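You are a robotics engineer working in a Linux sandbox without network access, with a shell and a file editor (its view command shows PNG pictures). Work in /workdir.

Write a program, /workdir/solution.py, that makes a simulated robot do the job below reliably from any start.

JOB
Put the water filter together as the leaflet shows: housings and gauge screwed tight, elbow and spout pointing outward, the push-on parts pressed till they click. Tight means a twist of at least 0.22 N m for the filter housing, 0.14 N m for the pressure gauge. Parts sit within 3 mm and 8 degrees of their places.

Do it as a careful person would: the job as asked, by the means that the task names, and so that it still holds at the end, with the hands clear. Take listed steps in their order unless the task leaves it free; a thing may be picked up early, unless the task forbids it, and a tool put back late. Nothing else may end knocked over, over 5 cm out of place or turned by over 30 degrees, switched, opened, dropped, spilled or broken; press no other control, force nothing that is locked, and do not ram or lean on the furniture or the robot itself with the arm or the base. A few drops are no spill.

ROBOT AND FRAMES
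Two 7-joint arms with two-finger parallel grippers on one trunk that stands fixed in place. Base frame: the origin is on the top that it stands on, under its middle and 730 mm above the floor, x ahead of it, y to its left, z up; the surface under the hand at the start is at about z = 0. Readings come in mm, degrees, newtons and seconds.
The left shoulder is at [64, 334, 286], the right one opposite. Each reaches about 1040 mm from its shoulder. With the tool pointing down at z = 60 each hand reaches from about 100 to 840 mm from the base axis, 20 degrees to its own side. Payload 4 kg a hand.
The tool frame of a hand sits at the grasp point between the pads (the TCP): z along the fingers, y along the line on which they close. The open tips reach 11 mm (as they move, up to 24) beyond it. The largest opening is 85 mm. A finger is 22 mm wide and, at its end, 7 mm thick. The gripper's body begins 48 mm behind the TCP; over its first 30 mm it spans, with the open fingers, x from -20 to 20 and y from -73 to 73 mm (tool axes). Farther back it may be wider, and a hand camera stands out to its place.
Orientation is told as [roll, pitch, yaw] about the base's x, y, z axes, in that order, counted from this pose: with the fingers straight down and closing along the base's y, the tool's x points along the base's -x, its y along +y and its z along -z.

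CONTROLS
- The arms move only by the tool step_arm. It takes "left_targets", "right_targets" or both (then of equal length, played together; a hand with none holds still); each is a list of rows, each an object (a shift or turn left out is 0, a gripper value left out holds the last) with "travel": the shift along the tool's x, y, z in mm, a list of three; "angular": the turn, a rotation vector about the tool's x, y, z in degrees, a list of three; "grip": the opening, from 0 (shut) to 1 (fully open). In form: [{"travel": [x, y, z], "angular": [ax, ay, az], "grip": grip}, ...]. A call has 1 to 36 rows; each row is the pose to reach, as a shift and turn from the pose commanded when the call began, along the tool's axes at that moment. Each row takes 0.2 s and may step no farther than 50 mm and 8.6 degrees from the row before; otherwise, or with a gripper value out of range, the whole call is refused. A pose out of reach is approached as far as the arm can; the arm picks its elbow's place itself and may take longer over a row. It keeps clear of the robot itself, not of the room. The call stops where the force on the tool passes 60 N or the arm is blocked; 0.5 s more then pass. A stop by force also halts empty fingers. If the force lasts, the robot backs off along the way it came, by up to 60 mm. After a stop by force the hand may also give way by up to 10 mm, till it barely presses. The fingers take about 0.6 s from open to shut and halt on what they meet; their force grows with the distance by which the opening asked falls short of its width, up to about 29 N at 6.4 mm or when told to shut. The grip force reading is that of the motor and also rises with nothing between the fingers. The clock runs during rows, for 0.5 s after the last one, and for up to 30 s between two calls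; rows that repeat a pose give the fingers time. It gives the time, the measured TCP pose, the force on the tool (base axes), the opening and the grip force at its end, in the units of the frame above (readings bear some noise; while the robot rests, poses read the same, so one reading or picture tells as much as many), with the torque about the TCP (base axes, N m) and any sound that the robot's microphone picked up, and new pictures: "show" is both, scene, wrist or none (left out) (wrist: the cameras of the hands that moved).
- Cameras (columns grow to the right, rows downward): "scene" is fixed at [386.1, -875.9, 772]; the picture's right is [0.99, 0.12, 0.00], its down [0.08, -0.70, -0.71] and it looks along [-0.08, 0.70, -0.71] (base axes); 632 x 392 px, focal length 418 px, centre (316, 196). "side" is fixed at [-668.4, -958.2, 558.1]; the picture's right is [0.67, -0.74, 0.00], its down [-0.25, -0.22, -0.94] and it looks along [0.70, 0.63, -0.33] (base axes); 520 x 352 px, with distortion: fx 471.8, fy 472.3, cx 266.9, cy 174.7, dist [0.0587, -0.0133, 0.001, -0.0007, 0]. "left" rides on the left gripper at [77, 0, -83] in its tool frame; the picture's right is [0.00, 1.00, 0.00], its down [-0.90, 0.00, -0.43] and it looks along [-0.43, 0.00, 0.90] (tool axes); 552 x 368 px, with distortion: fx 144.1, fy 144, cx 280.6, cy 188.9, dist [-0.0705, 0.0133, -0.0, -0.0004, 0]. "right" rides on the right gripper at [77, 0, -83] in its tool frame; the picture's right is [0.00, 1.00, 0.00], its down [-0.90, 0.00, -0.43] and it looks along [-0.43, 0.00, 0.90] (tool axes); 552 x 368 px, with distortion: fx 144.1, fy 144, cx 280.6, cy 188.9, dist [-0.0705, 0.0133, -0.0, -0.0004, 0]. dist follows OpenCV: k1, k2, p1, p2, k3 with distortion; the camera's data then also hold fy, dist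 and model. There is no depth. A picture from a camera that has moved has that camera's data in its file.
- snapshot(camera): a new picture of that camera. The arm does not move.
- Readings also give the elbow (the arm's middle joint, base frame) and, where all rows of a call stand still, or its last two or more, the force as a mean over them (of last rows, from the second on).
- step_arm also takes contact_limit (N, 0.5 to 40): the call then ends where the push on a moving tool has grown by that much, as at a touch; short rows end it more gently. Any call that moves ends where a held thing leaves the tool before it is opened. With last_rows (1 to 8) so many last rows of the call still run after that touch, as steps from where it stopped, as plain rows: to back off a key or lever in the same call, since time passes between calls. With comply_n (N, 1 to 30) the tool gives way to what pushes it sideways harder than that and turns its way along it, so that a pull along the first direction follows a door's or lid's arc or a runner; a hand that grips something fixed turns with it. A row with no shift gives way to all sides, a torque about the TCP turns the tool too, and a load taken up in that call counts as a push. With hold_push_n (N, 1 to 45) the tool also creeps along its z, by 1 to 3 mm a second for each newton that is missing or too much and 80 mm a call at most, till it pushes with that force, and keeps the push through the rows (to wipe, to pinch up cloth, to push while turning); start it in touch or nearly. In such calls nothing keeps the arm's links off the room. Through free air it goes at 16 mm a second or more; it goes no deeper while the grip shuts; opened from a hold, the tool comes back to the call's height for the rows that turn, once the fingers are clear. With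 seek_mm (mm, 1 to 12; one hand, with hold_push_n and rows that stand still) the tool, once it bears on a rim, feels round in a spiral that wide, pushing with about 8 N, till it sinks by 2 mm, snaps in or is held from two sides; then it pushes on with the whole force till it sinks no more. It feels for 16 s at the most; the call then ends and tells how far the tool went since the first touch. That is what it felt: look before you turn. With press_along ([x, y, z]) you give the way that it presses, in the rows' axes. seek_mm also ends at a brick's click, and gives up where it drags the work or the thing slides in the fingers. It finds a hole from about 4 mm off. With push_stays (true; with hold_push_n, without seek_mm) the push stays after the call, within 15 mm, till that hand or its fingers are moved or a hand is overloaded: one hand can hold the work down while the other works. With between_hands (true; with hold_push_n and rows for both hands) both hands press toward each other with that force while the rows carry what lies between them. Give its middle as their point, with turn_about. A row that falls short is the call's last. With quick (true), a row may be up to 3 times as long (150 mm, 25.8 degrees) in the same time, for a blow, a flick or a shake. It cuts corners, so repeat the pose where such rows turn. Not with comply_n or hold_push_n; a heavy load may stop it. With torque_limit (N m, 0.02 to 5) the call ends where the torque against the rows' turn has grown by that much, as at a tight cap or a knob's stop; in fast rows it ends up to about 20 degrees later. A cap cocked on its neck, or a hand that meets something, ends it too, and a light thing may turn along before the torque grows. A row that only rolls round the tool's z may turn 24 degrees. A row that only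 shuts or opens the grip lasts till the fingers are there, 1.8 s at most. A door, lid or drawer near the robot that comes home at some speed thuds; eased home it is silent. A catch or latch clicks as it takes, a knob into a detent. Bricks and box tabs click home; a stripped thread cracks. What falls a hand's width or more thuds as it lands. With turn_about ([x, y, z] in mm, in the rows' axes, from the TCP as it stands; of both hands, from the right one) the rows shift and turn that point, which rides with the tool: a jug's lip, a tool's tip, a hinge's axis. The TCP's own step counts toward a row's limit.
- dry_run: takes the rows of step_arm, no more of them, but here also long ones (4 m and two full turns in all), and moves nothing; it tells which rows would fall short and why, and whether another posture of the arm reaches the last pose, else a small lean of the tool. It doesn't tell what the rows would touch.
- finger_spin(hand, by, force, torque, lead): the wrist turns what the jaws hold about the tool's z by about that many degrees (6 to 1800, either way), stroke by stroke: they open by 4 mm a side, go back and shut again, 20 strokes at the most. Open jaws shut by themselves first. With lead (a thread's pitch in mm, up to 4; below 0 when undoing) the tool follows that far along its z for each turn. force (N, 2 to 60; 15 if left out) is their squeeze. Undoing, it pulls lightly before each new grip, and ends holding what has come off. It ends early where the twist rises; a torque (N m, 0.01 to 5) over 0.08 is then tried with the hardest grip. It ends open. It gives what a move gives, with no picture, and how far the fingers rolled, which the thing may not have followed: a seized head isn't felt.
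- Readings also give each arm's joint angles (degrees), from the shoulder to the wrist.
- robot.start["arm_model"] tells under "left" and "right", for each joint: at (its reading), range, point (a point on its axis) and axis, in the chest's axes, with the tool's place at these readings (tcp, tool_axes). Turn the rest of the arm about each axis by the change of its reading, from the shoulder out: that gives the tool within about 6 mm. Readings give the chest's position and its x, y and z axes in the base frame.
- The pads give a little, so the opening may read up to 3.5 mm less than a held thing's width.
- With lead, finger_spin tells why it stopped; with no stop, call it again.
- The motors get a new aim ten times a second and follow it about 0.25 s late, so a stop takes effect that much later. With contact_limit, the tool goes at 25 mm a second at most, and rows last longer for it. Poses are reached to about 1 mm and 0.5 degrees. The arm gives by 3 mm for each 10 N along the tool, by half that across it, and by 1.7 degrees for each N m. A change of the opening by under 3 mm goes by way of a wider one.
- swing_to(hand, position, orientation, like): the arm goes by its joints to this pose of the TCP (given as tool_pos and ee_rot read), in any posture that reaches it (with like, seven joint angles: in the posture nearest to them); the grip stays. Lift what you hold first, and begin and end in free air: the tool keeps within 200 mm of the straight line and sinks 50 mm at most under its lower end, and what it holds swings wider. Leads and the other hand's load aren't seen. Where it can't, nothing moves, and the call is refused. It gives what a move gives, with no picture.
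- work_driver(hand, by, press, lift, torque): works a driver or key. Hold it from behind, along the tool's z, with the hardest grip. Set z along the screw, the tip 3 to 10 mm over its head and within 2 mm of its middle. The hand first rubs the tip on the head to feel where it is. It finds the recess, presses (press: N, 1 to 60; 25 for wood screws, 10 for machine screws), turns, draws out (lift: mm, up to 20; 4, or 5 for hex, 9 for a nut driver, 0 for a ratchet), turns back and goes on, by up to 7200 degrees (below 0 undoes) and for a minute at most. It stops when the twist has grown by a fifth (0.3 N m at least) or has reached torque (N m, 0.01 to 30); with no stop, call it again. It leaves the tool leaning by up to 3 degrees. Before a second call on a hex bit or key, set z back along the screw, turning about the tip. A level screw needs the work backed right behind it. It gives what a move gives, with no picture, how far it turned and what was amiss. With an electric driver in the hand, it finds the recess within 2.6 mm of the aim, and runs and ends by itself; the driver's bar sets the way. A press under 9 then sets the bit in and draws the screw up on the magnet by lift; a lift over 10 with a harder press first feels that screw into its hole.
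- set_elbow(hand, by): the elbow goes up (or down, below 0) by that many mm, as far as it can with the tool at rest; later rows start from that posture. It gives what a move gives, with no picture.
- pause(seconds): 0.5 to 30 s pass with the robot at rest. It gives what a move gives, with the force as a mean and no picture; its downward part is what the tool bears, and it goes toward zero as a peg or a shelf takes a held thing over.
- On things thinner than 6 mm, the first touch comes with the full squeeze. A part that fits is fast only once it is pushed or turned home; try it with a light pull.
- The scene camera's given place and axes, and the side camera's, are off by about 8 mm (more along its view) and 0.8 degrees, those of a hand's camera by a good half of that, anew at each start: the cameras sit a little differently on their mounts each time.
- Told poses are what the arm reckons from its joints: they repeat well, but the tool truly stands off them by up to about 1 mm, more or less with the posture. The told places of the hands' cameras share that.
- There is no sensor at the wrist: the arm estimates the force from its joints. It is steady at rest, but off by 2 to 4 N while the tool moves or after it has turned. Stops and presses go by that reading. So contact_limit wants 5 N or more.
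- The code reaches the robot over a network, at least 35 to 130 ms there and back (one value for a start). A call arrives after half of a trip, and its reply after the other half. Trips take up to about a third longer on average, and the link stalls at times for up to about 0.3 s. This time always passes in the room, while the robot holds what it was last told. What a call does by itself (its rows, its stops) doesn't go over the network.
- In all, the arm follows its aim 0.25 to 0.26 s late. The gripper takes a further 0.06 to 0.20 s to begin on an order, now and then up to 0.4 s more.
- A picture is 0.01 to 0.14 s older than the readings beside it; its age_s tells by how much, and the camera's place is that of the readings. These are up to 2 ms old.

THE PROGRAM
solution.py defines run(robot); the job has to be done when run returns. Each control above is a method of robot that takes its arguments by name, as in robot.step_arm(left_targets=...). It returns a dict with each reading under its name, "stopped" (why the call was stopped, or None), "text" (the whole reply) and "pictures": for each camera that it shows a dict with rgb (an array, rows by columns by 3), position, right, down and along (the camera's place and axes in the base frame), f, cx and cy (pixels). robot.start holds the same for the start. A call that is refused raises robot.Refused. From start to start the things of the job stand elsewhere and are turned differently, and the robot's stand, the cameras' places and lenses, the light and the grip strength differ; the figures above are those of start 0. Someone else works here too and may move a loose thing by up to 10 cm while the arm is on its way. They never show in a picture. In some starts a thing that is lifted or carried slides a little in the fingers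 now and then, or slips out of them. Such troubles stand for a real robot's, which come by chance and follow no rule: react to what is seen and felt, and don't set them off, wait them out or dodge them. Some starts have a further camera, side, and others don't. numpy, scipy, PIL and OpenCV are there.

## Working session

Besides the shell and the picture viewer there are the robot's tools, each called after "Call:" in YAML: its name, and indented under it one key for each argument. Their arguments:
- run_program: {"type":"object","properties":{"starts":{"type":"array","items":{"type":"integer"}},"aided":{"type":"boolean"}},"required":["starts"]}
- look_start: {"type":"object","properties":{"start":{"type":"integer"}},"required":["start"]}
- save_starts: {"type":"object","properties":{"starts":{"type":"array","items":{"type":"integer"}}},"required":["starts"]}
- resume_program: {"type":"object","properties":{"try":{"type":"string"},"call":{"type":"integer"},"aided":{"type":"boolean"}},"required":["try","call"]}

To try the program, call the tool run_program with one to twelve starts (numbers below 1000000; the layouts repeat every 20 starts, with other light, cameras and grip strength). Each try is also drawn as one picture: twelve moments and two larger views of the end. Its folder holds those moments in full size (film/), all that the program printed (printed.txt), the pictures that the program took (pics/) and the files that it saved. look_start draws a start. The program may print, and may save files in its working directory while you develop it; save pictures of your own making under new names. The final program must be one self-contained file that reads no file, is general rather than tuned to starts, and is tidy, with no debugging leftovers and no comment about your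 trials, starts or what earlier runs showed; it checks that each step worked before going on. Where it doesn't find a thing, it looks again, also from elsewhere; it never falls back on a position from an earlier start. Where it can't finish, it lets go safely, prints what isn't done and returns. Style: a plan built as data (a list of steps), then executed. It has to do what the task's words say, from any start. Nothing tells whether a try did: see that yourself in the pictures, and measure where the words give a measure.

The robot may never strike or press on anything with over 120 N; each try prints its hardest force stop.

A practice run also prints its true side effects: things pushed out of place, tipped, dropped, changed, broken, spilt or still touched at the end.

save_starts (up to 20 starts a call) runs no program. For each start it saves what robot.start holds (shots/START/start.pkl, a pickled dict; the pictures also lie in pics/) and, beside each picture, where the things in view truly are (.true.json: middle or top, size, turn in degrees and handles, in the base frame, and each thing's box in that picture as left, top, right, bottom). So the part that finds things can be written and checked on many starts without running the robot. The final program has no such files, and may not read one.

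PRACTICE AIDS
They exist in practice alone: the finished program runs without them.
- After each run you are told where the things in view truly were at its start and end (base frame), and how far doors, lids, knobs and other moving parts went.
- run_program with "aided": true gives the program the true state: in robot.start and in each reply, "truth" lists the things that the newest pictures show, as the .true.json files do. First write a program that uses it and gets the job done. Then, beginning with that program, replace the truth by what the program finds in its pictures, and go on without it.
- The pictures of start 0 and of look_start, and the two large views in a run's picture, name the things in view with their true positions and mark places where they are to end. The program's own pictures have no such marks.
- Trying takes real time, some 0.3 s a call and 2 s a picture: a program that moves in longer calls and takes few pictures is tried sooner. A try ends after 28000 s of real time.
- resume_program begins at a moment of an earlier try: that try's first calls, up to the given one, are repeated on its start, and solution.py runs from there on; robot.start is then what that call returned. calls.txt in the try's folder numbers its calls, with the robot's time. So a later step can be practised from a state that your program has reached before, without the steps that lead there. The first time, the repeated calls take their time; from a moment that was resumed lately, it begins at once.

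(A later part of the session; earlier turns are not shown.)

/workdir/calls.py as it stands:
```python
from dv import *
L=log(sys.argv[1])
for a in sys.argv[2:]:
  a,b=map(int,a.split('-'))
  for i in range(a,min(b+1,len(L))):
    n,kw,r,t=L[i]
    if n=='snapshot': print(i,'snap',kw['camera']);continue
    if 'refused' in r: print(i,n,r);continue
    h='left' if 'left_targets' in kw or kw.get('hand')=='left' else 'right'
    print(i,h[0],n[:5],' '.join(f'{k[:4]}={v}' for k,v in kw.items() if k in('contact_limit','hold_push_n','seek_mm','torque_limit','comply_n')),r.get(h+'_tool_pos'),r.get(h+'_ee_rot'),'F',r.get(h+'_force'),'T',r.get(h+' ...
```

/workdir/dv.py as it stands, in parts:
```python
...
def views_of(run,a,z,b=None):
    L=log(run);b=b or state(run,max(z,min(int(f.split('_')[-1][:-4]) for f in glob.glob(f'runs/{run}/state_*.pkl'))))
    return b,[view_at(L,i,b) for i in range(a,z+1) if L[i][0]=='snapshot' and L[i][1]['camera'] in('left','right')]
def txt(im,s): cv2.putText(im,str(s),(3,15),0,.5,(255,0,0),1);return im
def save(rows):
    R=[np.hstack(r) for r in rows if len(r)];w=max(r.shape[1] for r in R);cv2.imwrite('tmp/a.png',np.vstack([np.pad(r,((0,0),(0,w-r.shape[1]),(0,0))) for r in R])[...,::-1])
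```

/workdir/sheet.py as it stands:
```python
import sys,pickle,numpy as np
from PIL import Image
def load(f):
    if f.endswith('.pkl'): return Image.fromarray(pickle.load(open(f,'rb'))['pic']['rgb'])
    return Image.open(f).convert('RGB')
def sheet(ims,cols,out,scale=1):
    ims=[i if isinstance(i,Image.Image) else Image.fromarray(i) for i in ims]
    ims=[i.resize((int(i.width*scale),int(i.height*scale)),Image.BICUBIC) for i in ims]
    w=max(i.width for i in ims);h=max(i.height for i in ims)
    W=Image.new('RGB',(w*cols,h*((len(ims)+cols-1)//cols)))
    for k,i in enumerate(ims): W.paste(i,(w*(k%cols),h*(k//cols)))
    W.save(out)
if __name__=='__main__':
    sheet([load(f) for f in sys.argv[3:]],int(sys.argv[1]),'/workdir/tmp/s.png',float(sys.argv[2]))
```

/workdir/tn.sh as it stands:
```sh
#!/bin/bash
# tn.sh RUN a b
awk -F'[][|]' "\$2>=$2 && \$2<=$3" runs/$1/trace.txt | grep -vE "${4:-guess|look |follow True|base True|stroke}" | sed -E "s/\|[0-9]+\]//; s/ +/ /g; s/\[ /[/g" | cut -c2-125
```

Call:
run_program:
  starts: [87,99,100,102,105,108,110,111,113,116,101,103]
  aided: true

```text
start 87: the program ran to its end; ended at 1604 s after 991 calls; force stops 0; side effects: none; picture: runs/036_start87/film.png
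truly, at the start (base frame, mm): filter base middle [188.0, -82.0, 28.0], turned -85.0 degrees; sealing ring middle [163.0, 307.0, 19.0], turned 89.0 degrees; white cartridge middle [324.0, 14.0, 49.0], turned -34.0 degrees; centering cap middle [320.0, 416.0, 8.0], turned -166.0 degrees; sealing ring middle [162.0, 227.0, 19.0], turned 89.0 degrees; black cartridge middle [52.0, 204.0, 49.0], turned -121.0 degrees; centering cap middle [294.0, 251.0, 8.0], turned -78.0 degrees; sealing ring middle [161.0, 147.0, 19.0], turned 89.0 degrees; green cartridge middle [386.0, 138.0, 49.0], turned -53.0 degrees; centering cap middle [303.0, 324.0, 8.0], turned -52.0 degrees; inlet screen middle [414.0, -299.0, 12.0], turned -105.0 degrees; spout collar middle [-25.0, -242.0, 4.0], turned 34.0 degrees; filter housing middle [447.0, -48.0, 62.0], turned 140.0 degrees; filter housing middle [467.0, -261.0, 62.0], turned 88.0 degrees; filter housing middle [410.0, -494.0, 62.0], turned 46.0 degrees; inlet elbow middle [26.0, -115.0, 20.0], turned -129.0 degrees
truly, at the end (base frame, mm): filter base middle [201.0, -82.0, 28.0], turned -86.0 degrees; sealing ring middle [238.0, -165.0, 28.0], turned 161.0 degrees; white cartridge middle [225.0, 5.0, 90.0], turned -20.0 degrees; centering cap middle [225.0, 5.0, 139.0], turned 107.0 degrees; sealing ring middle [232.0, -80.0, 28.0], turned 114.0 degrees; black cartridge middle [231.0, -80.0, 90.0], turned 53.0 degrees; centering cap middle [231.0, -80.0, 139.0], turned -66.0 degrees; sealing ring middle [225.0, 4.0, 28.0], turned 94.0 degrees; green cartridge middle [238.0, -165.0, 90.0], turned -89.0 degrees; centering cap middle [237.0, -165.0, 139.0], turned -79.0 degrees; inlet screen middle [147.0, 30.0, 38.0], turned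 -91.0 degrees; spout collar middle [164.0, -201.0, 30.0], turned 69.0 degrees; filter housing middle [231.0, -80.0, 92.0], turned 134.0 degrees; filter housing middle [225.0, 5.0, 92.0], turned -148.0 degrees; filter housing middle [238.0, -165.0, 92.0], turned -145.0 degrees; inlet elbow middle [145.0, 39.0, 46.0], turned -84.0 degrees
real 3594

start 99: the program ran to its end; ended at 2016 s after 1091 calls; force stops 0; side effects: none; picture: runs/036_start99/film.png
truly, at the start (base frame, mm): filter base middle [255.0, 180.0, 28.0], turned -90.0 degrees; sealing ring middle [233.0, 540.0, 19.0], turned 87.0 degrees; white cartridge middle [318.0, 452.0, 49.0], turned -82.0 degrees; centering cap middle [44.0, 453.0, 8.0], turned -76.0 degrees; sealing ring middle [229.0, 460.0, 19.0], turned 87.0 degrees; black cartridge middle [270.0, 724.0, 49.0], turned -151.0 degrees; centering cap middle [387.0, 148.0, 8.0], turned -146.0 degrees; sealing ring middle [225.0, 380.0, 19.0], turned 87.0 degrees; green cartridge middle [25.0, 244.0, 49.0], turned 93.0 degrees; centering cap middle [433.0, 224.0, 8.0], turned -111.0 degrees; inlet screen middle [353.0, -101.0, 12.0], turned 104.0 degrees; spout collar middle [320.0, -17.0, 4.0], turned -130.0 degrees; filter housing middle [421.0, -21.0, 62.0], turned 82.0 degrees; filter housing middle [220.0, -179.0, 62.0], turned 62.0 degrees; filter housing middle [457.0, -273.0, 62.0], turned -113.0 degrees; inlet elbow middle [478.0, 153.0, 20.0], turned -28.0 degrees
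truly, at the end (base frame, mm): filter base middle [255.0, 162.0, 28.0], turned -93.0 degrees; sealing ring middle [291.0, 245.0, 28.0], turned 13.0 degrees; white cartridge middle [290.0, 244.0, 90.0], turned -136.0 degrees; centering cap middle [280.0, 76.0, 139.0], turned 150.0 degrees; sealing ring middle [284.0, 160.0, 28.0], turned 3.0 degrees; black cartridge middle [285.0, 160.0, 90.0], turned -104.0 degrees; centering cap middle [290.0, 245.0, 139.0], turned -139.0 degrees; sealing ring middle [279.0, 75.0, 28.0], turned 22.0 degrees; green cartridge middle [280.0, 76.0, 90.0], turned 139.0 degrees; centering cap middle [285.0, 160.0, 139.0], turned -123.0 degrees; filter housing middle [290.0, 245.0, 92.0], turned -137.0 degrees; filter housing middle [280.0, 75.0, 92.0], turned 146.0 degrees; filter housing middle [285.0, 160.0, 92.0], turned 4.0 degrees; inlet elbow middle [216.0, 290.0, 46.0], turned -92.0 degrees; pressure gauge middle [213.0, 224.0, 43.0], turned -132.0 degrees; month marker middle [209.0, 165.0, 33.0], turned -39.0 degrees
  swing 1026  the held thing left the tool; the 
real 4157

start 100: the program ran to its end; ended at 1850 s after 1084 calls; force stops 0; side effects: none; picture: runs/036_start100/film.png
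truly, at the start (base frame, mm): filter base middle [283.0, -129.0, 28.0], turned -90.0 degrees; sealing ring middle [210.0, 235.0, 19.0], turned 89.0 degrees; white cartridge middle [369.0, 322.0, 49.0], turned 127.0 degrees; centering cap middle [125.0, 163.0, 8.0], turned 114.0 degrees; sealing ring middle [209.0, 155.0, 19.0], turned 89.0 degrees; black cartridge middle [385.0, 141.0, 49.0], turned 9.0 degrees; centering cap middle [294.0, 266.0, 8.0], turned -4.0 degrees; sealing ring middle [208.0, 75.0, 19.0], turned 89.0 degrees; green cartridge middle [360.0, 73.0, 49.0], turned -62.0 degrees; centering cap middle [289.0, 63.0, 8.0], turned 12.0 degrees; inlet screen middle [434.0, -252.0, 12.0], turned 129.0 degrees; spout collar middle [351.0, -431.0, 4.0], turned 11.0 degrees; filter housing middle [507.0, -293.0, 62.0], turned -7.0 degrees; filter housing middle [554.0, -407.0, 62.0], turned 14.0 degrees; filter housing middle [128.0, -529.0, 62.0], turned -110.0 degrees; inlet elbow middle [183.0, -391.0, 20.0], turned -178.0 degrees
truly, at the end (base frame, mm): filter base middle [279.0, -126.0, 28.0], turned -90.0 degrees; sealing ring middle [308.0, -211.0, 28.0], turned 69.0 degrees; white cartridge middle [309.0, -41.0, 90.0], turned 66.0 degrees; centering cap middle [308.0, -210.0, 139.0], turned 8.0 degrees; sealing ring middle [309.0, -127.0, 28.0], turned 109.0 degrees; black cartridge middle [309.0, -126.0, 90.0], turned -94.0 degrees; centering cap middle [309.0, -42.0, 139.0], turned -29.0 degrees; sealing ring middle [309.0, -40.0, 28.0], turned 90.0 degrees; green cartridge middle [308.0, -211.0, 90.0], turned -86.0 degrees; centering cap middle [308.0, -125.0, 139.0], turned -18.0 degrees; inlet screen middle [233.0, -9.0, 38.0],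 turned -55.0 degrees; spout collar middle [233.0, -241.0, 30.0], turned 95.0 degrees; filter housing middle [308.0, -211.0, 92.0], turned 109.0 degrees; filter housing middle [309.0, -126.0, 92.0], turned 144.0 degrees; filter housing middle [309.0, -41.0, 92.0], turned 90.0 degrees; inlet elbow middle [233.0, 0.0, 46.0], turned -89.0 degrees
recovered black cartridge 149
recovered centering cap 102
recovered inlet screen 98
real 4061

start 102: the program ran to its end; ended at 2012 s after 1184 calls; force stops 0; side effects: none; picture: runs/036_start102/film.png
truly, at the start (base frame, mm): filter base middle [254.0, 132.0, 28.0], turned -88.0 degrees; sealing ring middle [227.0, 548.0, 19.0], turned 87.0 degrees; white cartridge middle [401.0, 236.0, 49.0], turned 94.0 degrees; centering cap middle [130.0, 406.0, 8.0], turned 131.0 degrees; sealing ring middle [222.0, 469.0, 19.0], turned 87.0 degrees; black cartridge middle [374.0, 483.0, 49.0], turned -86.0 degrees; centering cap middle [427.0, 322.0, 8.0], turned -2.0 degrees; sealing ring middle [217.0, 389.0, 19.0], turned 87.0 degrees; green cartridge middle [370.0, 404.0, 49.0], turned -8.0 degrees; centering cap middle [87.0, 596.0, 8.0], turned -68.0 degrees; inlet screen middle [131.0, 186.0, 12.0], turned 4.0 degrees; spout collar middle [165.0, -298.0, 4.0], turned 58.0 degrees; filter housing middle [85.0, -87.0, 62.0], turned 83.0 degrees; filter housing middle [324.0, -60.0, 62.0], turned -104.0 degrees; filter housing middle [346.0, -204.0, 62.0], turned -56.0 degrees; inlet elbow middle [490.0, 106.0, 20.0], turned 0.0 degrees
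truly, at the end (base frame, mm): filter base middle [250.0, 133.0, 28.0], turned -89.0 degrees; sealing ring middle [278.0, 218.0, 28.0], turned 18.0 degrees; white cartridge middle [278.0, 218.0, 90.0], turned 86.0 degrees; sealing ring middle [280.0, 133.0, 28.0], turned 7.0 degrees; black cartridge middle [280.0, 134.0, 90.0], turned 109.0 degrees; centering cap middle [279.0, 134.0, 139.0], turned -1.0 degrees; sealing ring middle [282.0, 48.0, 28.0], turned 28.0 degrees; green cartridge middle [282.0, 48.0, 90.0], turned -67.0 degrees; centering cap middle [278.0, 218.0, 139.0], turned -176.0 degrees; spout collar middle [206.0, 15.0, 30.0], turned -63.0 degrees; filter housing middle [280.0, 133.0, 92.0], turned 130.0 degrees; filter housing middle [282.0, 48.0, 92.0], turned 35.0 degrees; filter housing middle [278.0, 218.0, 92.0], turned 103.0 degrees; inlet elbow middle [202.0, 257.0, 46.0], turned -90.0 degrees; pressure gauge middle [203.0, 192.0, 43.0], turned 69.0 degrees; month marker middle [204.0, 132.0, 33.0], turned 15.0 degrees
recovered filter housing 258
recovered valve 218
recovered pressure gauge 309
real 4209

start 105: the program ran to its end; ended at 3049 s after 1182 calls; force stops 1, the hardest at 65 N; side effects: none; picture: runs/036_start105/film.png
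truly, at the start (base frame, mm): filter base middle [255.0, 30.0, 28.0], turned -90.0 degrees; sealing ring middle [208.0, 444.0, 19.0], turned 88.0 degrees; white cartridge middle [96.0, 65.0, 49.0], turned 74.0 degrees; centering cap middle [16.0, 134.0, 8.0], turned -120.0 degrees; sealing ring middle [205.0, 364.0, 19.0], turned 88.0 degrees; black cartridge middle [353.0, 236.0, 49.0], turned 92.0 degrees; centering cap middle [444.0, 42.0, 8.0], turned 173.0 degrees; sealing ring middle [202.0, 284.0, 19.0], turned 88.0 degrees; green cartridge middle [447.0, -36.0, 49.0], turned -11.0 degrees; centering cap middle [316.0, 327.0, 8.0], turned 12.0 degrees; inlet screen middle [381.0, 153.0, 12.0], turned 8.0 degrees; spout collar middle [239.0, -175.0, 4.0], turned -156.0 degrees; filter housing middle [441.0, -114.0, 62.0], turned -10.0 degrees; filter housing middle [351.0, -308.0, 62.0], turned -85.0 degrees; filter housing middle [187.0, -296.0, 62.0], turned 105.0 degrees; inlet elbow middle [153.0, -156.0, 20.0], turned 143.0 degrees
truly, at the end (base frame, mm): filter base middle [253.0, 30.0, 28.0], turned -90.0 degrees; sealing ring middle [283.0, 116.0, 28.0], turned 7.0 degrees; white cartridge middle [283.0, 116.0, 90.0], turned 55.0 degrees; centering cap middle [283.0, -54.0, 139.0], turned -169.0 degrees; sealing ring middle [283.0, -55.0, 28.0], turned 26.0 degrees; black cartridge middle [283.0, 30.0, 90.0], turned 93.0 degrees; centering cap middle [283.0, 30.0, 139.0], turned -170.0 degrees; sealing ring middle [282.0, 30.0, 28.0], turned 179.0 degrees; green cartridge middle [283.0, -54.0, 90.0], turned -92.0 degrees; centering cap middle [283.0, 116.0, 139.0], turned -28.0 degrees; spout collar middle [206.0, -86.0, 30.0], turned 153.0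 degrees; filter housing middle [283.0, 115.0, 92.0], turned 115.0 degrees; filter housing middle [283.0, 30.0, 92.0], turned 44.0 degrees; filter housing middle [283.0, -55.0, 92.0], turned -152.0 degrees; inlet elbow middle [207.0, 156.0, 46.0], turned -91.0 degrees; pressure gauge middle [207.0, 91.0, 43.0], turned -5.0 degrees
recovered green cartridge 177
recovered centering cap 150
recovered valve 90
  swing 1095  the force on the tool passed its l
FAILED 19  no spout was found
real 6220

start 108: the program ran to its end; ended at 2198 s after 1097 calls; force stops 0; side effects: none; picture: runs/036_start108/film.png
truly, at the start (base frame, mm): filter base middle [269.0, 72.0, 28.0], turned -93.0 degrees; sealing ring middle [259.0, 466.0, 19.0], turned 96.0 degrees; white cartridge middle [428.0, 112.0, 49.0], turned -81.0 degrees; centering cap middle [422.0, 451.0, 8.0], turned 67.0 degrees; sealing ring middle [267.0, 386.0, 19.0], turned 96.0 degrees; black cartridge middle [18.0, 244.0, 49.0], turned -1.0 degrees; centering cap middle [525.0, 105.0, 8.0], turned 114.0 degrees; sealing ring middle [276.0, 307.0, 19.0], turned 96.0 degrees; green cartridge middle [422.0, 319.0, 49.0], turned -72.0 degrees; centering cap middle [108.0, 412.0, 8.0], turned 176.0 degrees; inlet screen middle [378.0, -143.0, 12.0], turned -24.0 degrees; spout collar middle [144.0, 6.0, 4.0], turned -171.0 degrees; filter housing middle [275.0, -144.0, 62.0], turned -58.0 degrees; filter housing middle [283.0, -421.0, 62.0], turned 52.0 degrees; filter housing middle [99.0, -228.0, 62.0], turned -28.0 degrees; inlet elbow middle [386.0, 42.0, 20.0], turned -93.0 degrees
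truly, at the end (base frame, mm): filter base middle [267.0, 74.0, 28.0], turned -93.0 degrees; sealing ring middle [302.0, 157.0, 28.0], turned 14.0 degrees; white cartridge middle [302.0, 156.0, 90.0], turned -87.0 degrees; centering cap middle [297.0, 73.0, 139.0], turned -26.0 degrees; sealing ring middle [292.0, -12.0, 28.0], turned 32.0 degrees; black cartridge middle [298.0, 73.0, 90.0], turned -174.0 degrees; centering cap middle [302.0, 156.0, 139.0], turned 157.0 degrees; sealing ring middle [297.0, 73.0, 28.0], turned 173.0 degrees; green cartridge middle [292.0, -12.0, 90.0], turned -126.0 degrees; centering cap middle [293.0, -13.0, 139.0], turned 49.0 degrees; inlet screen middle [229.0, 193.0, 38.0], turned -38.0 degrees; spout collar middle [214.0, -39.0, 30.0], turned 66.0 degrees; filter housing middle [302.0, 157.0, 92.0], turned 96.0 degrees; filter housing middle [297.0, 72.0, 92.0], turned -153.0 degrees; filter housing middle [292.0, -13.0, 92.0], turned 128.0 degrees; inlet elbow middle [229.0, 202.0, 46.0], turned -93.0 degrees
recovered sealing ring 113
recovered centering cap 96
REF 561 swing_to it found no way there; nothing moved
recovered filter housing 255
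real 4602

start 110: the program ran to its end; ended at 2617 s after 1313 calls; force stops 0; side effects: none; picture: runs/036_start110/film.png
truly, at the start (base frame, mm): filter base middle [255.0, -120.0, 28.0], turned -90.0 degrees; sealing ring middle [196.0, 233.0, 19.0], turned 93.0 degrees; white cartridge middle [323.0, 61.0, 49.0], turned 99.0 degrees; centering cap middle [400.0, -132.0, 8.0], turned -65.0 degrees; sealing ring middle [200.0, 153.0, 19.0], turned 93.0 degrees; black cartridge middle [312.0, 311.0, 49.0], turned 64.0 degrees; centering cap middle [327.0, 146.0, 8.0], turned -162.0 degrees; sealing ring middle [203.0, 73.0, 19.0], turned 93.0 degrees; green cartridge middle [428.0, 88.0, 49.0], turned -177.0 degrees; centering cap middle [98.0, 27.0, 8.0], turned -31.0 degrees; inlet screen middle [338.0, -440.0, 12.0], turned -180.0 degrees; spout collar middle [139.0, -193.0, 4.0], turned -164.0 degrees; filter housing middle [303.0, -338.0, 62.0], turned -55.0 degrees; filter housing middle [502.0, -547.0, 62.0], turned -59.0 degrees; filter housing middle [27.0, -503.0, 62.0], turned -35.0 degrees; inlet elbow middle [154.0, -418.0, 20.0], turned 80.0 degrees
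truly, at the end (base frame, mm): filter base middle [256.0, -120.0, 28.0], turned -91.0 degrees; sealing ring middle [284.0, -205.0, 28.0], turned 52.0 degrees; white cartridge middle [260.0, 11.0, 43.0], turned -22.0 degrees; centering cap middle [286.0, -120.0, 139.0], turned -56.0 degrees; sealing ring middle [288.0, -36.0, 28.0], turned 92.0 degrees; black cartridge middle [286.0, -120.0, 90.0], turned 3.0 degrees; centering cap middle [284.0, -206.0, 139.0], turned 158.0 degrees; sealing ring middle [287.0, -121.0, 28.0], turned 101.0 degrees; green cartridge middle [284.0, -205.0, 90.0], turned 142.0 degrees; centering cap middle [98.0, 27.0, 8.0], turned -31.0 degrees; inlet screen middle [213.0, -3.0, 38.0], turned -141.0 degrees; spout collar middle [207.0, -235.0, 30.0], turned -115.0 degrees; filter housing middle [288.0, -36.0, 92.0], turned 88.0 degrees; filter housing middle [286.0, -121.0, 92.0], turned 110.0 degrees; filter housing middle [284.0, -205.0, 92.0], turned 160.0 degrees; inlet elbow middle [450.0, -198.0, 20.0], turned -179.0 degrees
recovered sealing ring 369
FAILED 3 dropped no white cartridge was found
Not done: the part under the valve knob has unlatched.
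FAILED 18  too many calls
real 4824

start 111: the program ran to its end; ended at 2268 s after 1319 calls; force stops 0; side effects: none; picture: runs/036_start111/film.png
truly, at the start (base frame, mm): filter base middle [255.0, 148.0, 28.0], turned -88.0 degrees; sealing ring middle [200.0, 532.0, 19.0], turned 91.0 degrees; white cartridge middle [311.0, 354.0, 49.0], turned -124.0 degrees; centering cap middle [114.0, 131.0, 8.0], turned 161.0 degrees; sealing ring middle [201.0, 452.0, 19.0], turned 91.0 degrees; black cartridge middle [441.0, 454.0, 49.0], turned -72.0 degrees; centering cap middle [421.0, 607.0, 8.0], turned -93.0 degrees; sealing ring middle [202.0, 372.0, 19.0], turned 91.0 degrees; green cartridge middle [399.0, 241.0, 49.0], turned 119.0 degrees; centering cap middle [427.0, 354.0, 8.0], turned 89.0 degrees; inlet screen middle [88.0, 71.0, 12.0], turned -83.0 degrees; spout collar middle [126.0, -156.0, 4.0], turned -143.0 degrees; filter housing middle [334.0, -62.0, 62.0], turned -93.0 degrees; filter housing middle [400.0, 135.0, 62.0], turned -110.0 degrees; filter housing middle [135.0, -52.0, 62.0], turned 83.0 degrees; inlet elbow middle [32.0, -167.0, 20.0], turned -7.0 degrees
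truly, at the end (base frame, mm): filter base middle [255.0, 149.0, 28.0], turned -88.0 degrees; sealing ring middle [282.0, 236.0, 28.0], turned 3.0 degrees; white cartridge middle [282.0, 236.0, 90.0], turned 107.0 degrees; centering cap middle [287.0, 66.0, 139.0], turned 153.0 degrees; sealing ring middle [285.0, 150.0, 28.0], turned 1.0 degrees; black cartridge middle [285.0, 151.0, 90.0], turned 179.0 degrees; centering cap middle [282.0, 236.0, 139.0], turned -170.0 degrees; sealing ring middle [287.0, 65.0, 28.0], turned 44.0 degrees; green cartridge middle [287.0, 65.0, 90.0], turned -105.0 degrees; centering cap middle [285.0, 150.0, 139.0], turned 109.0 degrees; inlet screen middle [206.0, 264.0, 38.0], turned -64.0 degrees; spout collar middle [212.0, 33.0, 30.0], turned 145.0 degrees; filter housing middle [285.0, 150.0, 92.0], turned 0.0 degrees; filter housing middle [282.0, 235.0, 92.0], turned 17.0 degrees; filter housing middle [287.0, 65.0, 92.0], turned 124.0 degrees; inlet elbow middle [204.0, 273.0, 46.0], turned -85.0 degrees
REF 169 swing_to it found no way there; nothing moved
REF 171 swing_to it found no way there; nothing moved
REF 173 swing_to it found no way there; nothing moved
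recovered white cartridge 172
  swing 252  the held thing left the tool; the 
recovered centering cap 89
recovered spout collar 107
FAILED 19  too many calls
real 4607

start 113: the program ran to its end; ended at 2032 s after 1082 calls; force stops 0; side effects: none; picture: runs/036_start113/film.png
truly, at the start (base frame, mm): filter base middle [334.0, 128.0, 28.0], turned 177.0 degrees; sealing ring middle [212.0, 446.0, 19.0], turned 90.0 degrees; white cartridge middle [340.0, 429.0, 49.0], turned 176.0 degrees; centering cap middle [397.0, 308.0, 8.0], turned -93.0 degrees; sealing ring middle [212.0, 366.0, 19.0], turned 90.0 degrees; black cartridge middle [105.0, 568.0, 49.0], turned -36.0 degrees; centering cap middle [406.0, 416.0, 8.0], turned -171.0 degrees; sealing ring middle [212.0, 286.0, 19.0], turned 90.0 degrees; green cartridge middle [108.0, 135.0, 49.0], turned -88.0 degrees; centering cap middle [336.0, 548.0, 8.0], turned -169.0 degrees; inlet screen middle [68.0, -78.0, 12.0], turned -32.0 degrees; spout collar middle [154.0, -377.0, 4.0], turned -161.0 degrees; filter housing middle [228.0, -46.0, 62.0], turned -62.0 degrees; filter housing middle [505.0, -334.0, 62.0], turned 129.0 degrees; filter housing middle [0.0, -119.0, 62.0], turned 12.0 degrees; inlet elbow middle [382.0, -34.0, 20.0], turned -84.0 degrees
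truly, at the end (base frame, mm): filter base middle [335.0, 127.0, 28.0], turned 177.0 degrees; sealing ring middle [334.0, 97.0, 28.0], turned 2.0 degrees; white cartridge middle [419.0, 93.0, 90.0], turned 123.0 degrees; centering cap middle [334.0, 98.0, 139.0], turned -160.0 degrees; sealing ring middle [249.0, 102.0, 28.0], turned -1.0 degrees; black cartridge middle [334.0, 97.0, 90.0], turned -159.0 degrees; centering cap middle [249.0, 102.0, 139.0], turned 157.0 degrees; sealing ring middle [418.0, 93.0, 28.0], turned 79.0 degrees; green cartridge middle [249.0, 102.0, 90.0], turned -70.0 degrees; inlet screen middle [452.0, 167.0, 38.0], turned -24.0 degrees; spout collar middle [221.0, 178.0, 30.0], turned -111.0 degrees; filter housing middle [390.0, -51.0, 28.0], turned -34.0 degrees; filter housing middle [418.0, 93.0, 92.0], turned -59.0 degrees; filter housing middle [333.0, 97.0, 92.0], turned -23.0 degrees; inlet elbow middle [462.0, 167.0, 46.0], turned 178.0 degrees; pressure gauge middle [397.0, 170.0, 43.0], turned -31.0 degrees
recovered sealing ring 113
recovered centering cap 96
recovered filter housing 180
FAILED 11  the filter housing is out of reach
real 4019

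start 116: the program ran to its end; ended at 3000 s after 1305 calls; force stops 0; side effects: none; picture: runs/036_start116/film.png
truly, at the start (base frame, mm): filter base middle [246.0, 644.0, 28.0], turned 3.0 degrees; sealing ring middle [205.0, 941.0, 19.0], turned 92.0 degrees; white cartridge middle [369.0, 1049.0, 49.0], turned 60.0 degrees; centering cap middle [330.0, 772.0, 8.0], turned 86.0 degrees; sealing ring middle [209.0, 861.0, 19.0], turned 92.0 degrees; black cartridge middle [295.0, 975.0, 49.0], turned -151.0 degrees; centering cap middle [450.0, 811.0, 8.0], turned -36.0 degrees; sealing ring middle [212.0, 781.0, 19.0], turned 92.0 degrees; green cartridge middle [339.0, 875.0, 49.0], turned -60.0 degrees; centering cap middle [443.0, 689.0, 8.0], turned 29.0 degrees; inlet screen middle [381.0, 536.0, 12.0], turned 73.0 degrees; spout collar middle [94.0, 216.0, 4.0], turned 105.0 degrees; filter housing middle [282.0, 468.0, 62.0], turned 164.0 degrees; filter housing middle [279.0, 338.0, 62.0], turned 54.0 degrees; filter housing middle [146.0, 424.0, 62.0], turned -60.0 degrees; inlet elbow middle [262.0, 239.0, 20.0], turned -61.0 degrees
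truly, at the end (base frame, mm): filter base middle [247.0, 645.0, 28.0], turned 3.0 degrees; sealing ring middle [330.0, 679.0, 28.0], turned 148.0 degrees; white cartridge middle [161.0, 670.0, 90.0], turned 93.0 degrees; centering cap middle [161.0, 671.0, 139.0], turned 88.0 degrees; sealing ring middle [245.0, 675.0, 28.0], turned 95.0 degrees; black cartridge middle [280.0, 773.0, 18.0], turned 168.0 degrees; centering cap middle [313.0, 734.0, 22.0], turned 21.0 degrees; sealing ring middle [161.0, 670.0, 28.0], turned 105.0 degrees; green cartridge middle [330.0, 679.0, 90.0], turned -131.0 degrees; centering cap middle [371.0, 857.0, 8.0], turned 128.0 degrees; inlet screen middle [133.0, 594.0, 38.0], turned 116.0 degrees; spout collar middle [366.0, 604.0, 30.0], turned 127.0 degrees; filter housing middle [330.0, 679.0, 92.0], turned -126.0 degrees; filter housing middle [160.0, 671.0, 92.0], turned -113.0 degrees; filter housing middle [245.0, 675.0, 92.0], turned -71.0 degrees; inlet elbow middle [124.0, 592.0, 46.0], turned 5.0 degrees
recovered filter housing 207
REF 346 swing_to it found no way there; nothing moved
REF 347 swing_to it found no way there; nothing moved
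REF 349 swing_to it found no way there; nothing moved
REF 355 swing_to it found no way there; nothing moved
REF 357 swing_to it found no way there; nothing moved
REF 359 swing_to it found no way there; nothing moved
  swing 364 : the held thing left the tool; the
real 5320

start 101: the program ran to its end; ended at 1821 s after 1062 calls; force stops 0; side effects: none; picture: runs/036_start101/film.png
truly, at the start (base frame, mm): filter base middle [242.0, 66.0, 28.0], turned 86.0 degrees; sealing ring middle [212.0, 446.0, 19.0], turned 90.0 degrees; white cartridge middle [399.0, 404.0, 49.0], turned -11.0 degrees; centering cap middle [507.0, 169.0, 8.0], turned 5.0 degrees; sealing ring middle [212.0, 366.0, 19.0], turned 90.0 degrees; black cartridge middle [364.0, 489.0, 49.0], turned 155.0 degrees; centering cap middle [73.0, 444.0, 8.0], turned 49.0 degrees; sealing ring middle [212.0, 286.0, 19.0], turned 90.0 degrees; green cartridge middle [362.0, 276.0, 49.0], turned -179.0 degrees; centering cap middle [298.0, 364.0, 8.0], turned -40.0 degrees; inlet screen middle [173.0, -208.0, 12.0], turned -169.0 degrees; spout collar middle [64.0, -104.0, 4.0], turned 176.0 degrees; filter housing middle [473.0, 69.0, 62.0], turned 17.0 degrees; filter housing middle [426.0, -391.0, 62.0], turned -103.0 degrees; filter housing middle [313.0, -209.0, 62.0], turned 78.0 degrees; inlet elbow middle [388.0, -152.0, 20.0], turned -109.0 degrees
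truly, at the end (base frame, mm): filter base middle [241.0, 64.0, 28.0], turned 86.0 degrees; sealing ring middle [216.0, 151.0, 28.0], turned 127.0 degrees; white cartridge middle [206.0, -18.0, 90.0], turned -125.0 degrees; centering cap middle [206.0, -18.0, 139.0], turned 1.0 degrees; sealing ring middle [211.0, 66.0, 28.0], turned 8.0 degrees; black cartridge middle [211.0, 66.0, 90.0], turned 72.0 degrees; sealing ring middle [206.0, -18.0, 28.0], turned -12.0 degrees; green cartridge middle [217.0, 151.0, 90.0], turned 147.0 degrees; centering cap middle [212.0, 66.0, 139.0], turned -112.0 degrees; spout collar middle [294.0, 177.0, 30.0], turned 112.0 degrees; filter housing middle [217.0, 151.0, 92.0], turned -89.0 degrees; filter housing middle [211.0, 67.0, 92.0], turned 29.0 degrees; filter housing middle [205.0, -18.0, 92.0], turned -160.0 degrees; inlet elbow middle [278.0, -64.0, 46.0], turned 87.0 degrees; pressure gauge middle [283.0, 1.0, 43.0], turned -142.0 degrees; month marker middle [287.0, 61.0, 33.0], turned -177.0 degrees
recovered filter housing 185
recovered inlet elbow 208
real 3888

start 103: the program ran to its end; ended at 1821 s after 1065 calls; force stops 0; side effects: none; picture: runs/036_start103/film.png
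truly, at the start (base frame, mm): filter base middle [335.0, -209.0, 28.0], turned -7.0 degrees; sealing ring middle [148.0, 104.0, 19.0], turned 92.0 degrees; white cartridge middle [258.0, 61.0, 49.0], turned -17.0 degrees; centering cap middle [329.0, 104.0, 8.0], turned -115.0 degrees; sealing ring middle [151.0, 24.0, 19.0], turned 92.0 degrees; black cartridge middle [366.0, -9.0, 49.0], turned 26.0 degrees; centering cap middle [363.0, -78.0, 8.0], turned -167.0 degrees; sealing ring middle [155.0, -56.0, 19.0], turned 92.0 degrees; green cartridge middle [237.0, -58.0, 49.0], turned 165.0 degrees; centering cap middle [335.0, 182.0, 8.0], turned -60.0 degrees; inlet screen middle [133.0, -235.0, 12.0], turned 38.0 degrees; spout collar middle [164.0, -371.0, 4.0], turned 12.0 degrees; filter housing middle [403.0, -363.0, 62.0], turned 17.0 degrees; filter housing middle [74.0, -440.0, 62.0], turned -26.0 degrees; filter housing middle [315.0, -408.0, 62.0], turned -121.0 degrees; inlet elbow middle [180.0, -479.0, 20.0], turned 87.0 degrees
truly, at the end (base frame, mm): filter base middle [336.0, -208.0, 28.0], turned -6.0 degrees; sealing ring middle [423.0, -187.0, 28.0], turned 116.0 degrees; white cartridge middle [254.0, -170.0, 90.0], turned -158.0 degrees; centering cap middle [255.0, -170.0, 139.0], turned -142.0 degrees; sealing ring middle [338.0, -179.0, 28.0], turned 77.0 degrees; black cartridge middle [339.0, -179.0, 90.0], turned 30.0 degrees; centering cap middle [423.0, -188.0, 139.0], turned 170.0 degrees; sealing ring middle [254.0, -170.0, 28.0], turned 96.0 degrees; green cartridge middle [423.0, -188.0, 90.0], turned 128.0 degrees; centering cap middle [340.0, -179.0, 139.0], turned -97.0 degrees; inlet screen middle [216.0, -242.0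, 38.0], turned -108.0 degrees; spout collar middle [446.0, -266.0, 30.0], turned -3.0 degrees; filter housing middle [339.0, -179.0, 92.0], turned 71.0 degrees; filter housing middle [423.0, -188.0, 92.0], turned 65.0 degrees; filter housing middle [254.0, -170.0, 92.0], turned 58.0 degrees; inlet elbow middle [206.0, -241.0, 46.0], turned -7.0 degrees
recovered white cartridge 171
recovered valve knob 146
real 3912
```

```bash
cd /workdir && X="guess|look |follow True|base True|stroke|press|load|STEP"; echo 116; ./tn.sh 036_start116 150 560 "$X" | head -42; python3 calls.py 036_start116 342-365 | cut -c1-110
```

```text
116
151 seated [-0.7 0.1 -2. 0. 0. 0. ] sup 0.61 0.60 []
155 CHOOSE 5 green cartridge (340, 876, 49, 0) ('left', 'lean', 0, 'tw', 0, 'yaw', -300) via None
171 on [331.3 677.2 45.6] []
175 seated [-0.5 0.2 0.4 0. 0. 0. ] sup 0.67 0.67 []
179 CHOOSE 6 centering cap (331, 772, 8, 0) ('left', 'lean', 0, 'tw', 0, 'yaw', -290) via None
190 top [-0.4 -1.7 0. ] sup 0.68
192 top [-0.7 -0.4 0. ] sup 0.70
195 on [160.2 670.2 130.9] []
199 seated [0.3 0.6 1.9 0. 0. 0. ] sup 0.90 0.90 []
203 CHOOSE 7 centering cap (445, 688, 8, 0) ('left', 'lean', 0, 'tw', 0, 'yaw', -30) via None
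214 top [0.9 -0.2 0. ] sup 0.69
216 top [-0.1 -0.3 0. ] sup 0.68
219 on [245.4 673.7 130.8] []
223 seated [0.5 1. 0.9 0. 0. 0. ] sup 0.86 0.87 []
227 CHOOSE 8 centering cap (451, 810, 8, 0) ('left', 'lean', 0, 'tw', 0, 'yaw', -220) via None
238 top [0.8 -1.1 0. ] sup 0.71
240 top [-0.6 -0.1 0. ] sup 0.66
243 on [330.5 678. 130.9] []
247 seated [1. 0.3 1.9 0. 0. 0. ] sup 0.88 0.89 []
251 CHOOSE 9 filter housing (282, 469, 62, 0) ('left', 'lean', 0, 'tw', 0, 'yaw', -330) via None
261 DROP filter housing [281.3 466.9 209.7] [-0.6 2.9 40. ]
264 TROUBLE the filter housing is not in the fingers
278 SEARCH filter housing 4 [('housing', 231, 376, 28, 90)]
278 CHOOSE 9 filter housing (279, 340, 62, 0) ('left', 'lean', 0, 'tw', 0, 'yaw', 0) via None
280 LOST [('filter housing', array([147.2, 422.1, 0. , 0. ]))] sup 0.32 like 0.89
284 SEARCH filter housing 2 [('housing', 74, 428, 28, 90)]
284 CHOOSE 9 filter housing (279, 340, 62, 0) ('left', 'lean', 0, 'tw', 0, 'yaw', 0) via None
303 on [162.1 671.5 39. ] []
329 tight True []
334 CHOOSE 10 filter housing (231, 376, 28, 90) ('right', 'lean', -78, 'tw', 0, 'yaw', -20) via [390. 330. 0. 0.]
349 TROUBLE the right hand did not get where it was sent
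359 TROUBLE the right hand did not get where it was sent
365 TROUBLE the filter housing is not in the fingers
414 SEARCH filter housing 15 []
414 CHOOSE 10 filter housing (74, 428, 28, 90) ('left', 'lean', 130, 'tw', 0, 'yaw', -170) via [325.3 915.4 28. -114.4]
425 TROUBLE the left hand did not get where it was sent
436 LOST [('filter housing', array([323.2, 856.4, 28. , -116.6]))] sup 0.64 like 0.00
450 SEARCH filter housing 5 [('housing', 350, 907, 28, 90)]
450 stood ('housing', 352, 912, 31, 87)
500 SEARCH filter housing 17 [('housing', 526, 803, 28, 90)]
500 CHOOSE 10 filter housing (526, 803, 28, 90) ('left', 'lean', -65, 'tw', 0, 'yaw', -20) via [510. 520. 0. 0.]
503 LOST [('filter housing', array([522.5, 741.5, 28. , 87. ]))] sup 0.11 like 0.00
342 r step_  [225.4, 375.2, 94.0] [20.5, -11.3, 21.9] F [-0.9, 1.4, 0.6] T -0.25 w 71.9  
343 r step_ cont=10 [225.8, 375.5, 33.6] [20.5, -11.2, 21.9] F [0.8, -1.3, 0.5] T 0.05 w 71.9  
344 r step_  [225.8, 375.5, 33.9] [20.5, -11.1, 21.9] F [0.4, -1.3, 0.3] T 0.05 w 55.5  
345 r step_  [224.6, 375.4, 245.2] [20.3, -11.1, 21.9] F [0.5, 2.3, -1.4] T -0.01 w 55.5  
346 swing_to {'refused': 'it found no way there; nothing moved'}
347 swing_to {'refused': 'it found no way there; nothing moved'}
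348 r swing  [137.6, 74.1, 330.1] [0.0, -0.1, -44.8] F [0.3, -1.0, -2.0] T 0.02 w 55.5  
349 swing_to {'refused': 'it found no way there; nothing moved'}
350 snap left
351 snap right
352 snap scene
353 r step_  [137.4, 74.4, 350.7] [0.0, -0.1, -44.7] F [1.2, -2.1, -3.1] T 0.06 w 55.5  
354 r swing  [219.6, 220.0, 360.2] [0.1, 0.0, -122.9] F [2.2, -4.9, 1.2] T 0.15 w 55.5  
355 swing_to {'refused': 'it found no way there; nothing moved'}
356 r swing  [188.4, 142.9, 353.2] [0.1, 0.1, -121.9] F [2.4, -3.5, 1.7] T 0.16 w 55.5  
357 swing_to {'refused': 'it found no way there; nothing moved'}
358 r swing  [157.1, 40.2, 384.8] [0.1, 0.0, -121.9] F [1.8, -5.3, 1.6] T 0.0 w 55.5  
359 swing_to {'refused': 'it found no way there; nothing moved'}
360 snap left
361 snap right
362 snap scene
363 r step_  [157.5, 40.4, 403.9] [0.1, 0.1, -121.4] F [0.9, -2.7, 1.6] T 0.08 w 55.5  
364 r swing  [197.0, 149.4, 418.4] [0.0, -0.1, -77.6] F [2.0, -3.9, 1.9] T 0.04 w 0.0 thud ght hand): the held
365 r step_  [197.4, 148.4, 420.5] [0.0, -0.1, -77.6] F [1.1, -1.5, 0.3] T 0.14 w 85.2  
```

```bash
cd /workdir && X="guess|look |follow True|base True|stroke|STEP"; echo 105; ./tn.sh 036_start105 990 1190 "$X" | tail -12; python3 calls.py 036_start105 1093-1096 | cut -c1-130; echo 111; ./tn.sh 036_start111 1080 1330 "$X" | head -24; echo 113; ./tn.sh 036_start113 560 800 "$X|press|load" | head -16
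```

```text
105
998 on [205.6 147.9 26.1] ['snap']
1001 seated [-0.6 -0.6 1.4 0. 0. -0.9] sup 0.74 0.75 ['snap']
1005 CHOOSE 19 spout (327, 487, 12, 91) ('left', 'lean', -55, 'tw', 276, 'yaw', 0) via [440. -110. 0. 0.]
1007 TROUBLE the left hand did not get where it was sent
1010 CHOOSE 19 spout (327, 487, 12, 91) ('left', 'lean', 46, 'tw', 96, 'yaw', 0) via [240. -220. 0. -60.]
1012 LOST [('spout', array([261.2, 510.2, 13.1, 70.4]))] sup 0.27 like 0.91
1032 SEARCH spout 9 []
1032 follow False [0. 0. 0. 0.] sup 0.12 like 0.00
1095 TROUBLE the left hand did not get where it was sent
1136 SEARCH spout 12 []
1171 SEARCH spout 11 []
1171 TROUBLE no spout was found
1093 r swing  [287.4, -455.7, 394.7] [-0.1, 0.0, 107.8] F [2.3, 1.0, -1.6] T -0.13 w 0.0  
1094 r swing  [203.7, -535.0, 479.9] [0.0, 0.2, 124.8] F [1.9, -1.1, -0.6] T -0.03 w 0.0  
1095 l swing  [389.1, 447.4, 263.2] [-1.4, 1.2, -95.3] F [-1.0, 0.0, 0.8] T -0.12 w 51.1  ft hand): the force on the tool passed i
1096 snap left
111
1091 load [0.3 0.2 0. -0. -0. -0.4] sup 0.62 0.62
1093 load [-0. -0. 0. -0. -0. -0.] sup 0.69 0.69
1096 press 7 [211.8 34.7 53.2] -> [211.7 34. 53. ] 
1204 peck 36 caught 53.0 found [1.1 2.2] []
1206 press 7 [213.3 38.2 34.8] -> [213.3 38.1 34.8] 
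1206 on [213.3 38.1 34.8] []
1207 press 12 [213.3 38.1 34.8] -> [213.1 37.5 34.7] 
1208 press 20 [213.1 37.5 34.7] -> [213.7 34.2 33.2] 
1208 TROUBLE the spout does not click home
1216 load [-1.2 0.7 0. -0. -0. -0.4] sup 0.37 0.37
1220 stood ('spout', 439, 219, 68, 0)
1221 CHOOSE 19 spout (440, 220, 70, 0) ('left', 'lean', 0, 'tw', 0, 'yaw', 0) via None
1223 LOST [('spout', array([440., 220., 0., 0.]))] sup 0.30 like 0.00
1234 SEARCH spout 4 [('spout', 481, 179, 11, 91)]
1234 CHOOSE 19 spout (481, 179, 11, 91) ('left', 'lean', -55, 'tw', 276, 'yaw', 0) via [490. 20. 0. 0.]
1245 load [-0.2 1.2 0. -0. -0. 0.3] sup 0.49 0.49
1250 stood ('spout', 490, 21, 67, 0)
1250 CHOOSE 19 spout (490, 20, 70, 0) ('left', 'lean', 0, 'tw', 0, 'yaw', 0) via None
1262 load [0.5 -0.1 0. 0. 0. -1.1] sup 0.65 0.66
1264 load [0.1 -0.2 0. -0. -0. -0.1] sup 0.62 0.64
1267 press 7 [212.7 33.3 53. ] -> [212.6 32.7 52.9] 
1301 TROUBLE too many calls
1309 load [0.1 -0.1 -0. 0. 0. 0.5] sup 0.58 0.58
1313 stood ('spout', 440, 220, 70, 0)
113
565 SEARCH filter housing 4 [('housing', 344, -20, 28, 90)]
565 CHOOSE 11 filter housing (344, -20, 28, 90) None via None
565 ASIDE ('elbow', 383, -44, 20, 0) False
565 ROLL ('housing', 344, -20, 28, 90) False ('housing', 344, -20, 28, 90)
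565 ASIDE ('elbow', 383, -44, 20, 0) False
565 TROUBLE the filter housing is out of reach
581 SEARCH filter housing 4 [('housing', 344, -20, 28, 90)]
581 CHOOSE 11 filter housing (344, -20, 28, 90) None via None
581 ASIDE ('elbow', 383, -44, 20, 0) False
581 ROLL ('housing', 344, -20, 28, 90) False ('housing', 344, -20, 28, 90)
581 ASIDE ('elbow', 383, -44, 20, 0) False
581 TROUBLE the filter housing is out of reach
597 SEARCH filter housing 4 [('housing', 344, -20, 28, 90)]
597 CHOOSE 11 filter housing (344, -20, 28, 90) None via None
597 ASIDE ('elbow', 383, -44, 20, 0) False
597 ROLL ('housing', 344, -20, 28, 90) False ('housing', 344, -20, 28, 90)
```

```bash
cd /workdir && grep -n "spout" runs/036_start105/trace.txt | grep -v "collar\|guess" | cut -c1-150 | head -6;  python3 calls.py 036_start116 417-426 | cut -c1-120; X="guess|look |follow True|base True|stroke|STEP"; echo 110; ./tn.sh 036_start110 880 1320 "$X|load" | awk '/CHOOSE 17/{f=1} f' | head -44
```

```text
12:[61|266] SEARCH spout 19 [('spout', 327, 487, 12, 91)]
369:[1005|1857] STEP 19 spout real 3947
370:[1005|1857] CHOOSE 19 spout (327, 487, 12, 91) ('left', 'lean', -55, 'tw', 276, 'yaw', 0) via [ 440. -110.    0.    0.]
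372:[1010|1869] STEP 19 spout real 3968
373:[1010|1869] CHOOSE 19 spout (327, 487, 12, 91) ('left', 'lean', 46, 'tw', 96, 'yaw', 0) via [ 240. -220.    0.  -60.]
374:[1012|1889]  LOST [('spout', array([261.2, 510.2,  13.1,  70.4]))] sup 0.27 like 0.91
417 l swing  [103.0, 430.4, 183.0] [12.8, -39.2, 173.7] F [1.9, 0.8, -1.4] T 0.17 w 64.5  
418 snap left
419 l step_  [103.5, 429.3, 103.4] [13.0, -39.6, 173.4] F [0.1, -0.4, 0.4] T 0.15 w 72.5  
420 snap left
421 l step_  [103.0, 429.0, 94.5] [13.1, -39.0, 173.7] F [-0.1, -0.1, 0.6] T 0.19 w 72.5  
422 l step_ cont=10 [103.8, 429.6, 32.5] [13.0, -39.0, 173.7] F [1.3, 0.7, 1.9] T -0.1 w 72.5  
423 l step_  [103.5, 429.5, 32.7] [13.3, -39.3, 173.5] F [0.9, 1.8, 1.2] T -0.05 w 56.1  
424 l step_  [103.4, 427.8, 211.4] [13.1, -39.1, 173.5] F [-0.1, 0.9, -2.2] T -0.09 w 56.1  
425 l swing  [247.9, 638.2, 225.3] [0.4, 0.0, 58.8] F [-4.3, -6.6, 10.3] T -0.06 w 55.5  
426 snap left
110
999 CHOOSE 17 valve knob (208, -417, 9, 0) ('right', 'lean', 15, 'tw', 0, 'yaw', -30) via [340. 130. 0. 0.]
1018 stood ('knob', 340, 128, 9, 1)
1018 CHOOSE 17 valve knob (340, 130, 9, 0) ('left', 'lean', 0, 'tw', 0, 'yaw', -100) via None
1045 peck 2 caught 56.2 found [-0.9 0. ] ['pop', 'snap', 'pop']
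1046 on [208.7 -174.3 49.1] ['pop', 'snap', 'pop']
1047 seated [-0.8 -1.1 1.8 0. 0. 0. ] sup 0.54 0.15 ['pop', 'snap', 'pop']
1059 stood ('knob', 340, 270, 9, 0)
1060 CHOOSE 18 inlet elbow (156, -410, 20, 0) ('right', 'lean', 30, 'tw', 20, 'yaw', 0) via None
1081 press 7 [213. -3.2 40. ] -> [213.1 -3.1 39.9] 
1120 peck 13 caught 39.9 found [-0.3 -1.6] []
1122 press 7 [213.4 -5. 29.8] -> [213.5 -4.9 29.5] 
1122 on [213.5 -4.9 29.5] []
1123 press 12 [213.5 -4.9 29.5] -> [213.4 -4.9 29.4] 
1124 press 20 [213.4 -4.9 29.4] -> [213.8 -4.9 29. ] 
1124 TROUBLE the inlet elbow does not click home
1136 stood ('elbow', 441, -240, 20, 0)
1137 CHOOSE 18 inlet elbow (440, -240, 20, 0) ('right', 'lean', 8, 'tw', 20, 'yaw', 0) via None
1154 press 7 [213.2 -3.2 36.4] -> [213.5 -3. 35.8] 
1265 peck 37 caught 35.8 found [0.6 -0.2] []
1265 TROUBLE the inlet elbow does not go on
1277 stood ('elbow', 440, -199, 20, 0)
1278 TROUBLE too many calls
1284 CHOOSE 19 spout (263, 415, 70, 0) ('left', 'lean', 8, 'tw', 160, 'yaw', 0) via None
1304 press 7 [207.2 -233.6 34.8] -> [207.3 -234.6 34.1] snap 
1304 on [207.3 -234.6 34.1] ['snap']
1307 seated [-0.8 0.1 0.3 0. 0. 1. ] sup 0.74 0.59 ['snap']
```

```bash
cd /workdir && cat > t41.py <<'E'
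from dv import *
def one(run,n):
    b,V=views_of(run,n-3,n);v=V[-1];return b,v
ims=[]
for run,n in (('036_start116',341),('036_start116',366),('036_start113',565),('036_start105',1012),('036_start105',1096)):
    b,v=one(run,n);ims.append(txt(v.rgb.copy(),f'{run} {v.i}'))
b,v=one('036_start111',1093);ims.append(txt(cv2.resize(v.rgb[140:293,165:395],(552,368),interpolation=2),v.i))
save([ims[:3],ims[3:]])
E
python3 t41.py
```

```text
(no output)
```

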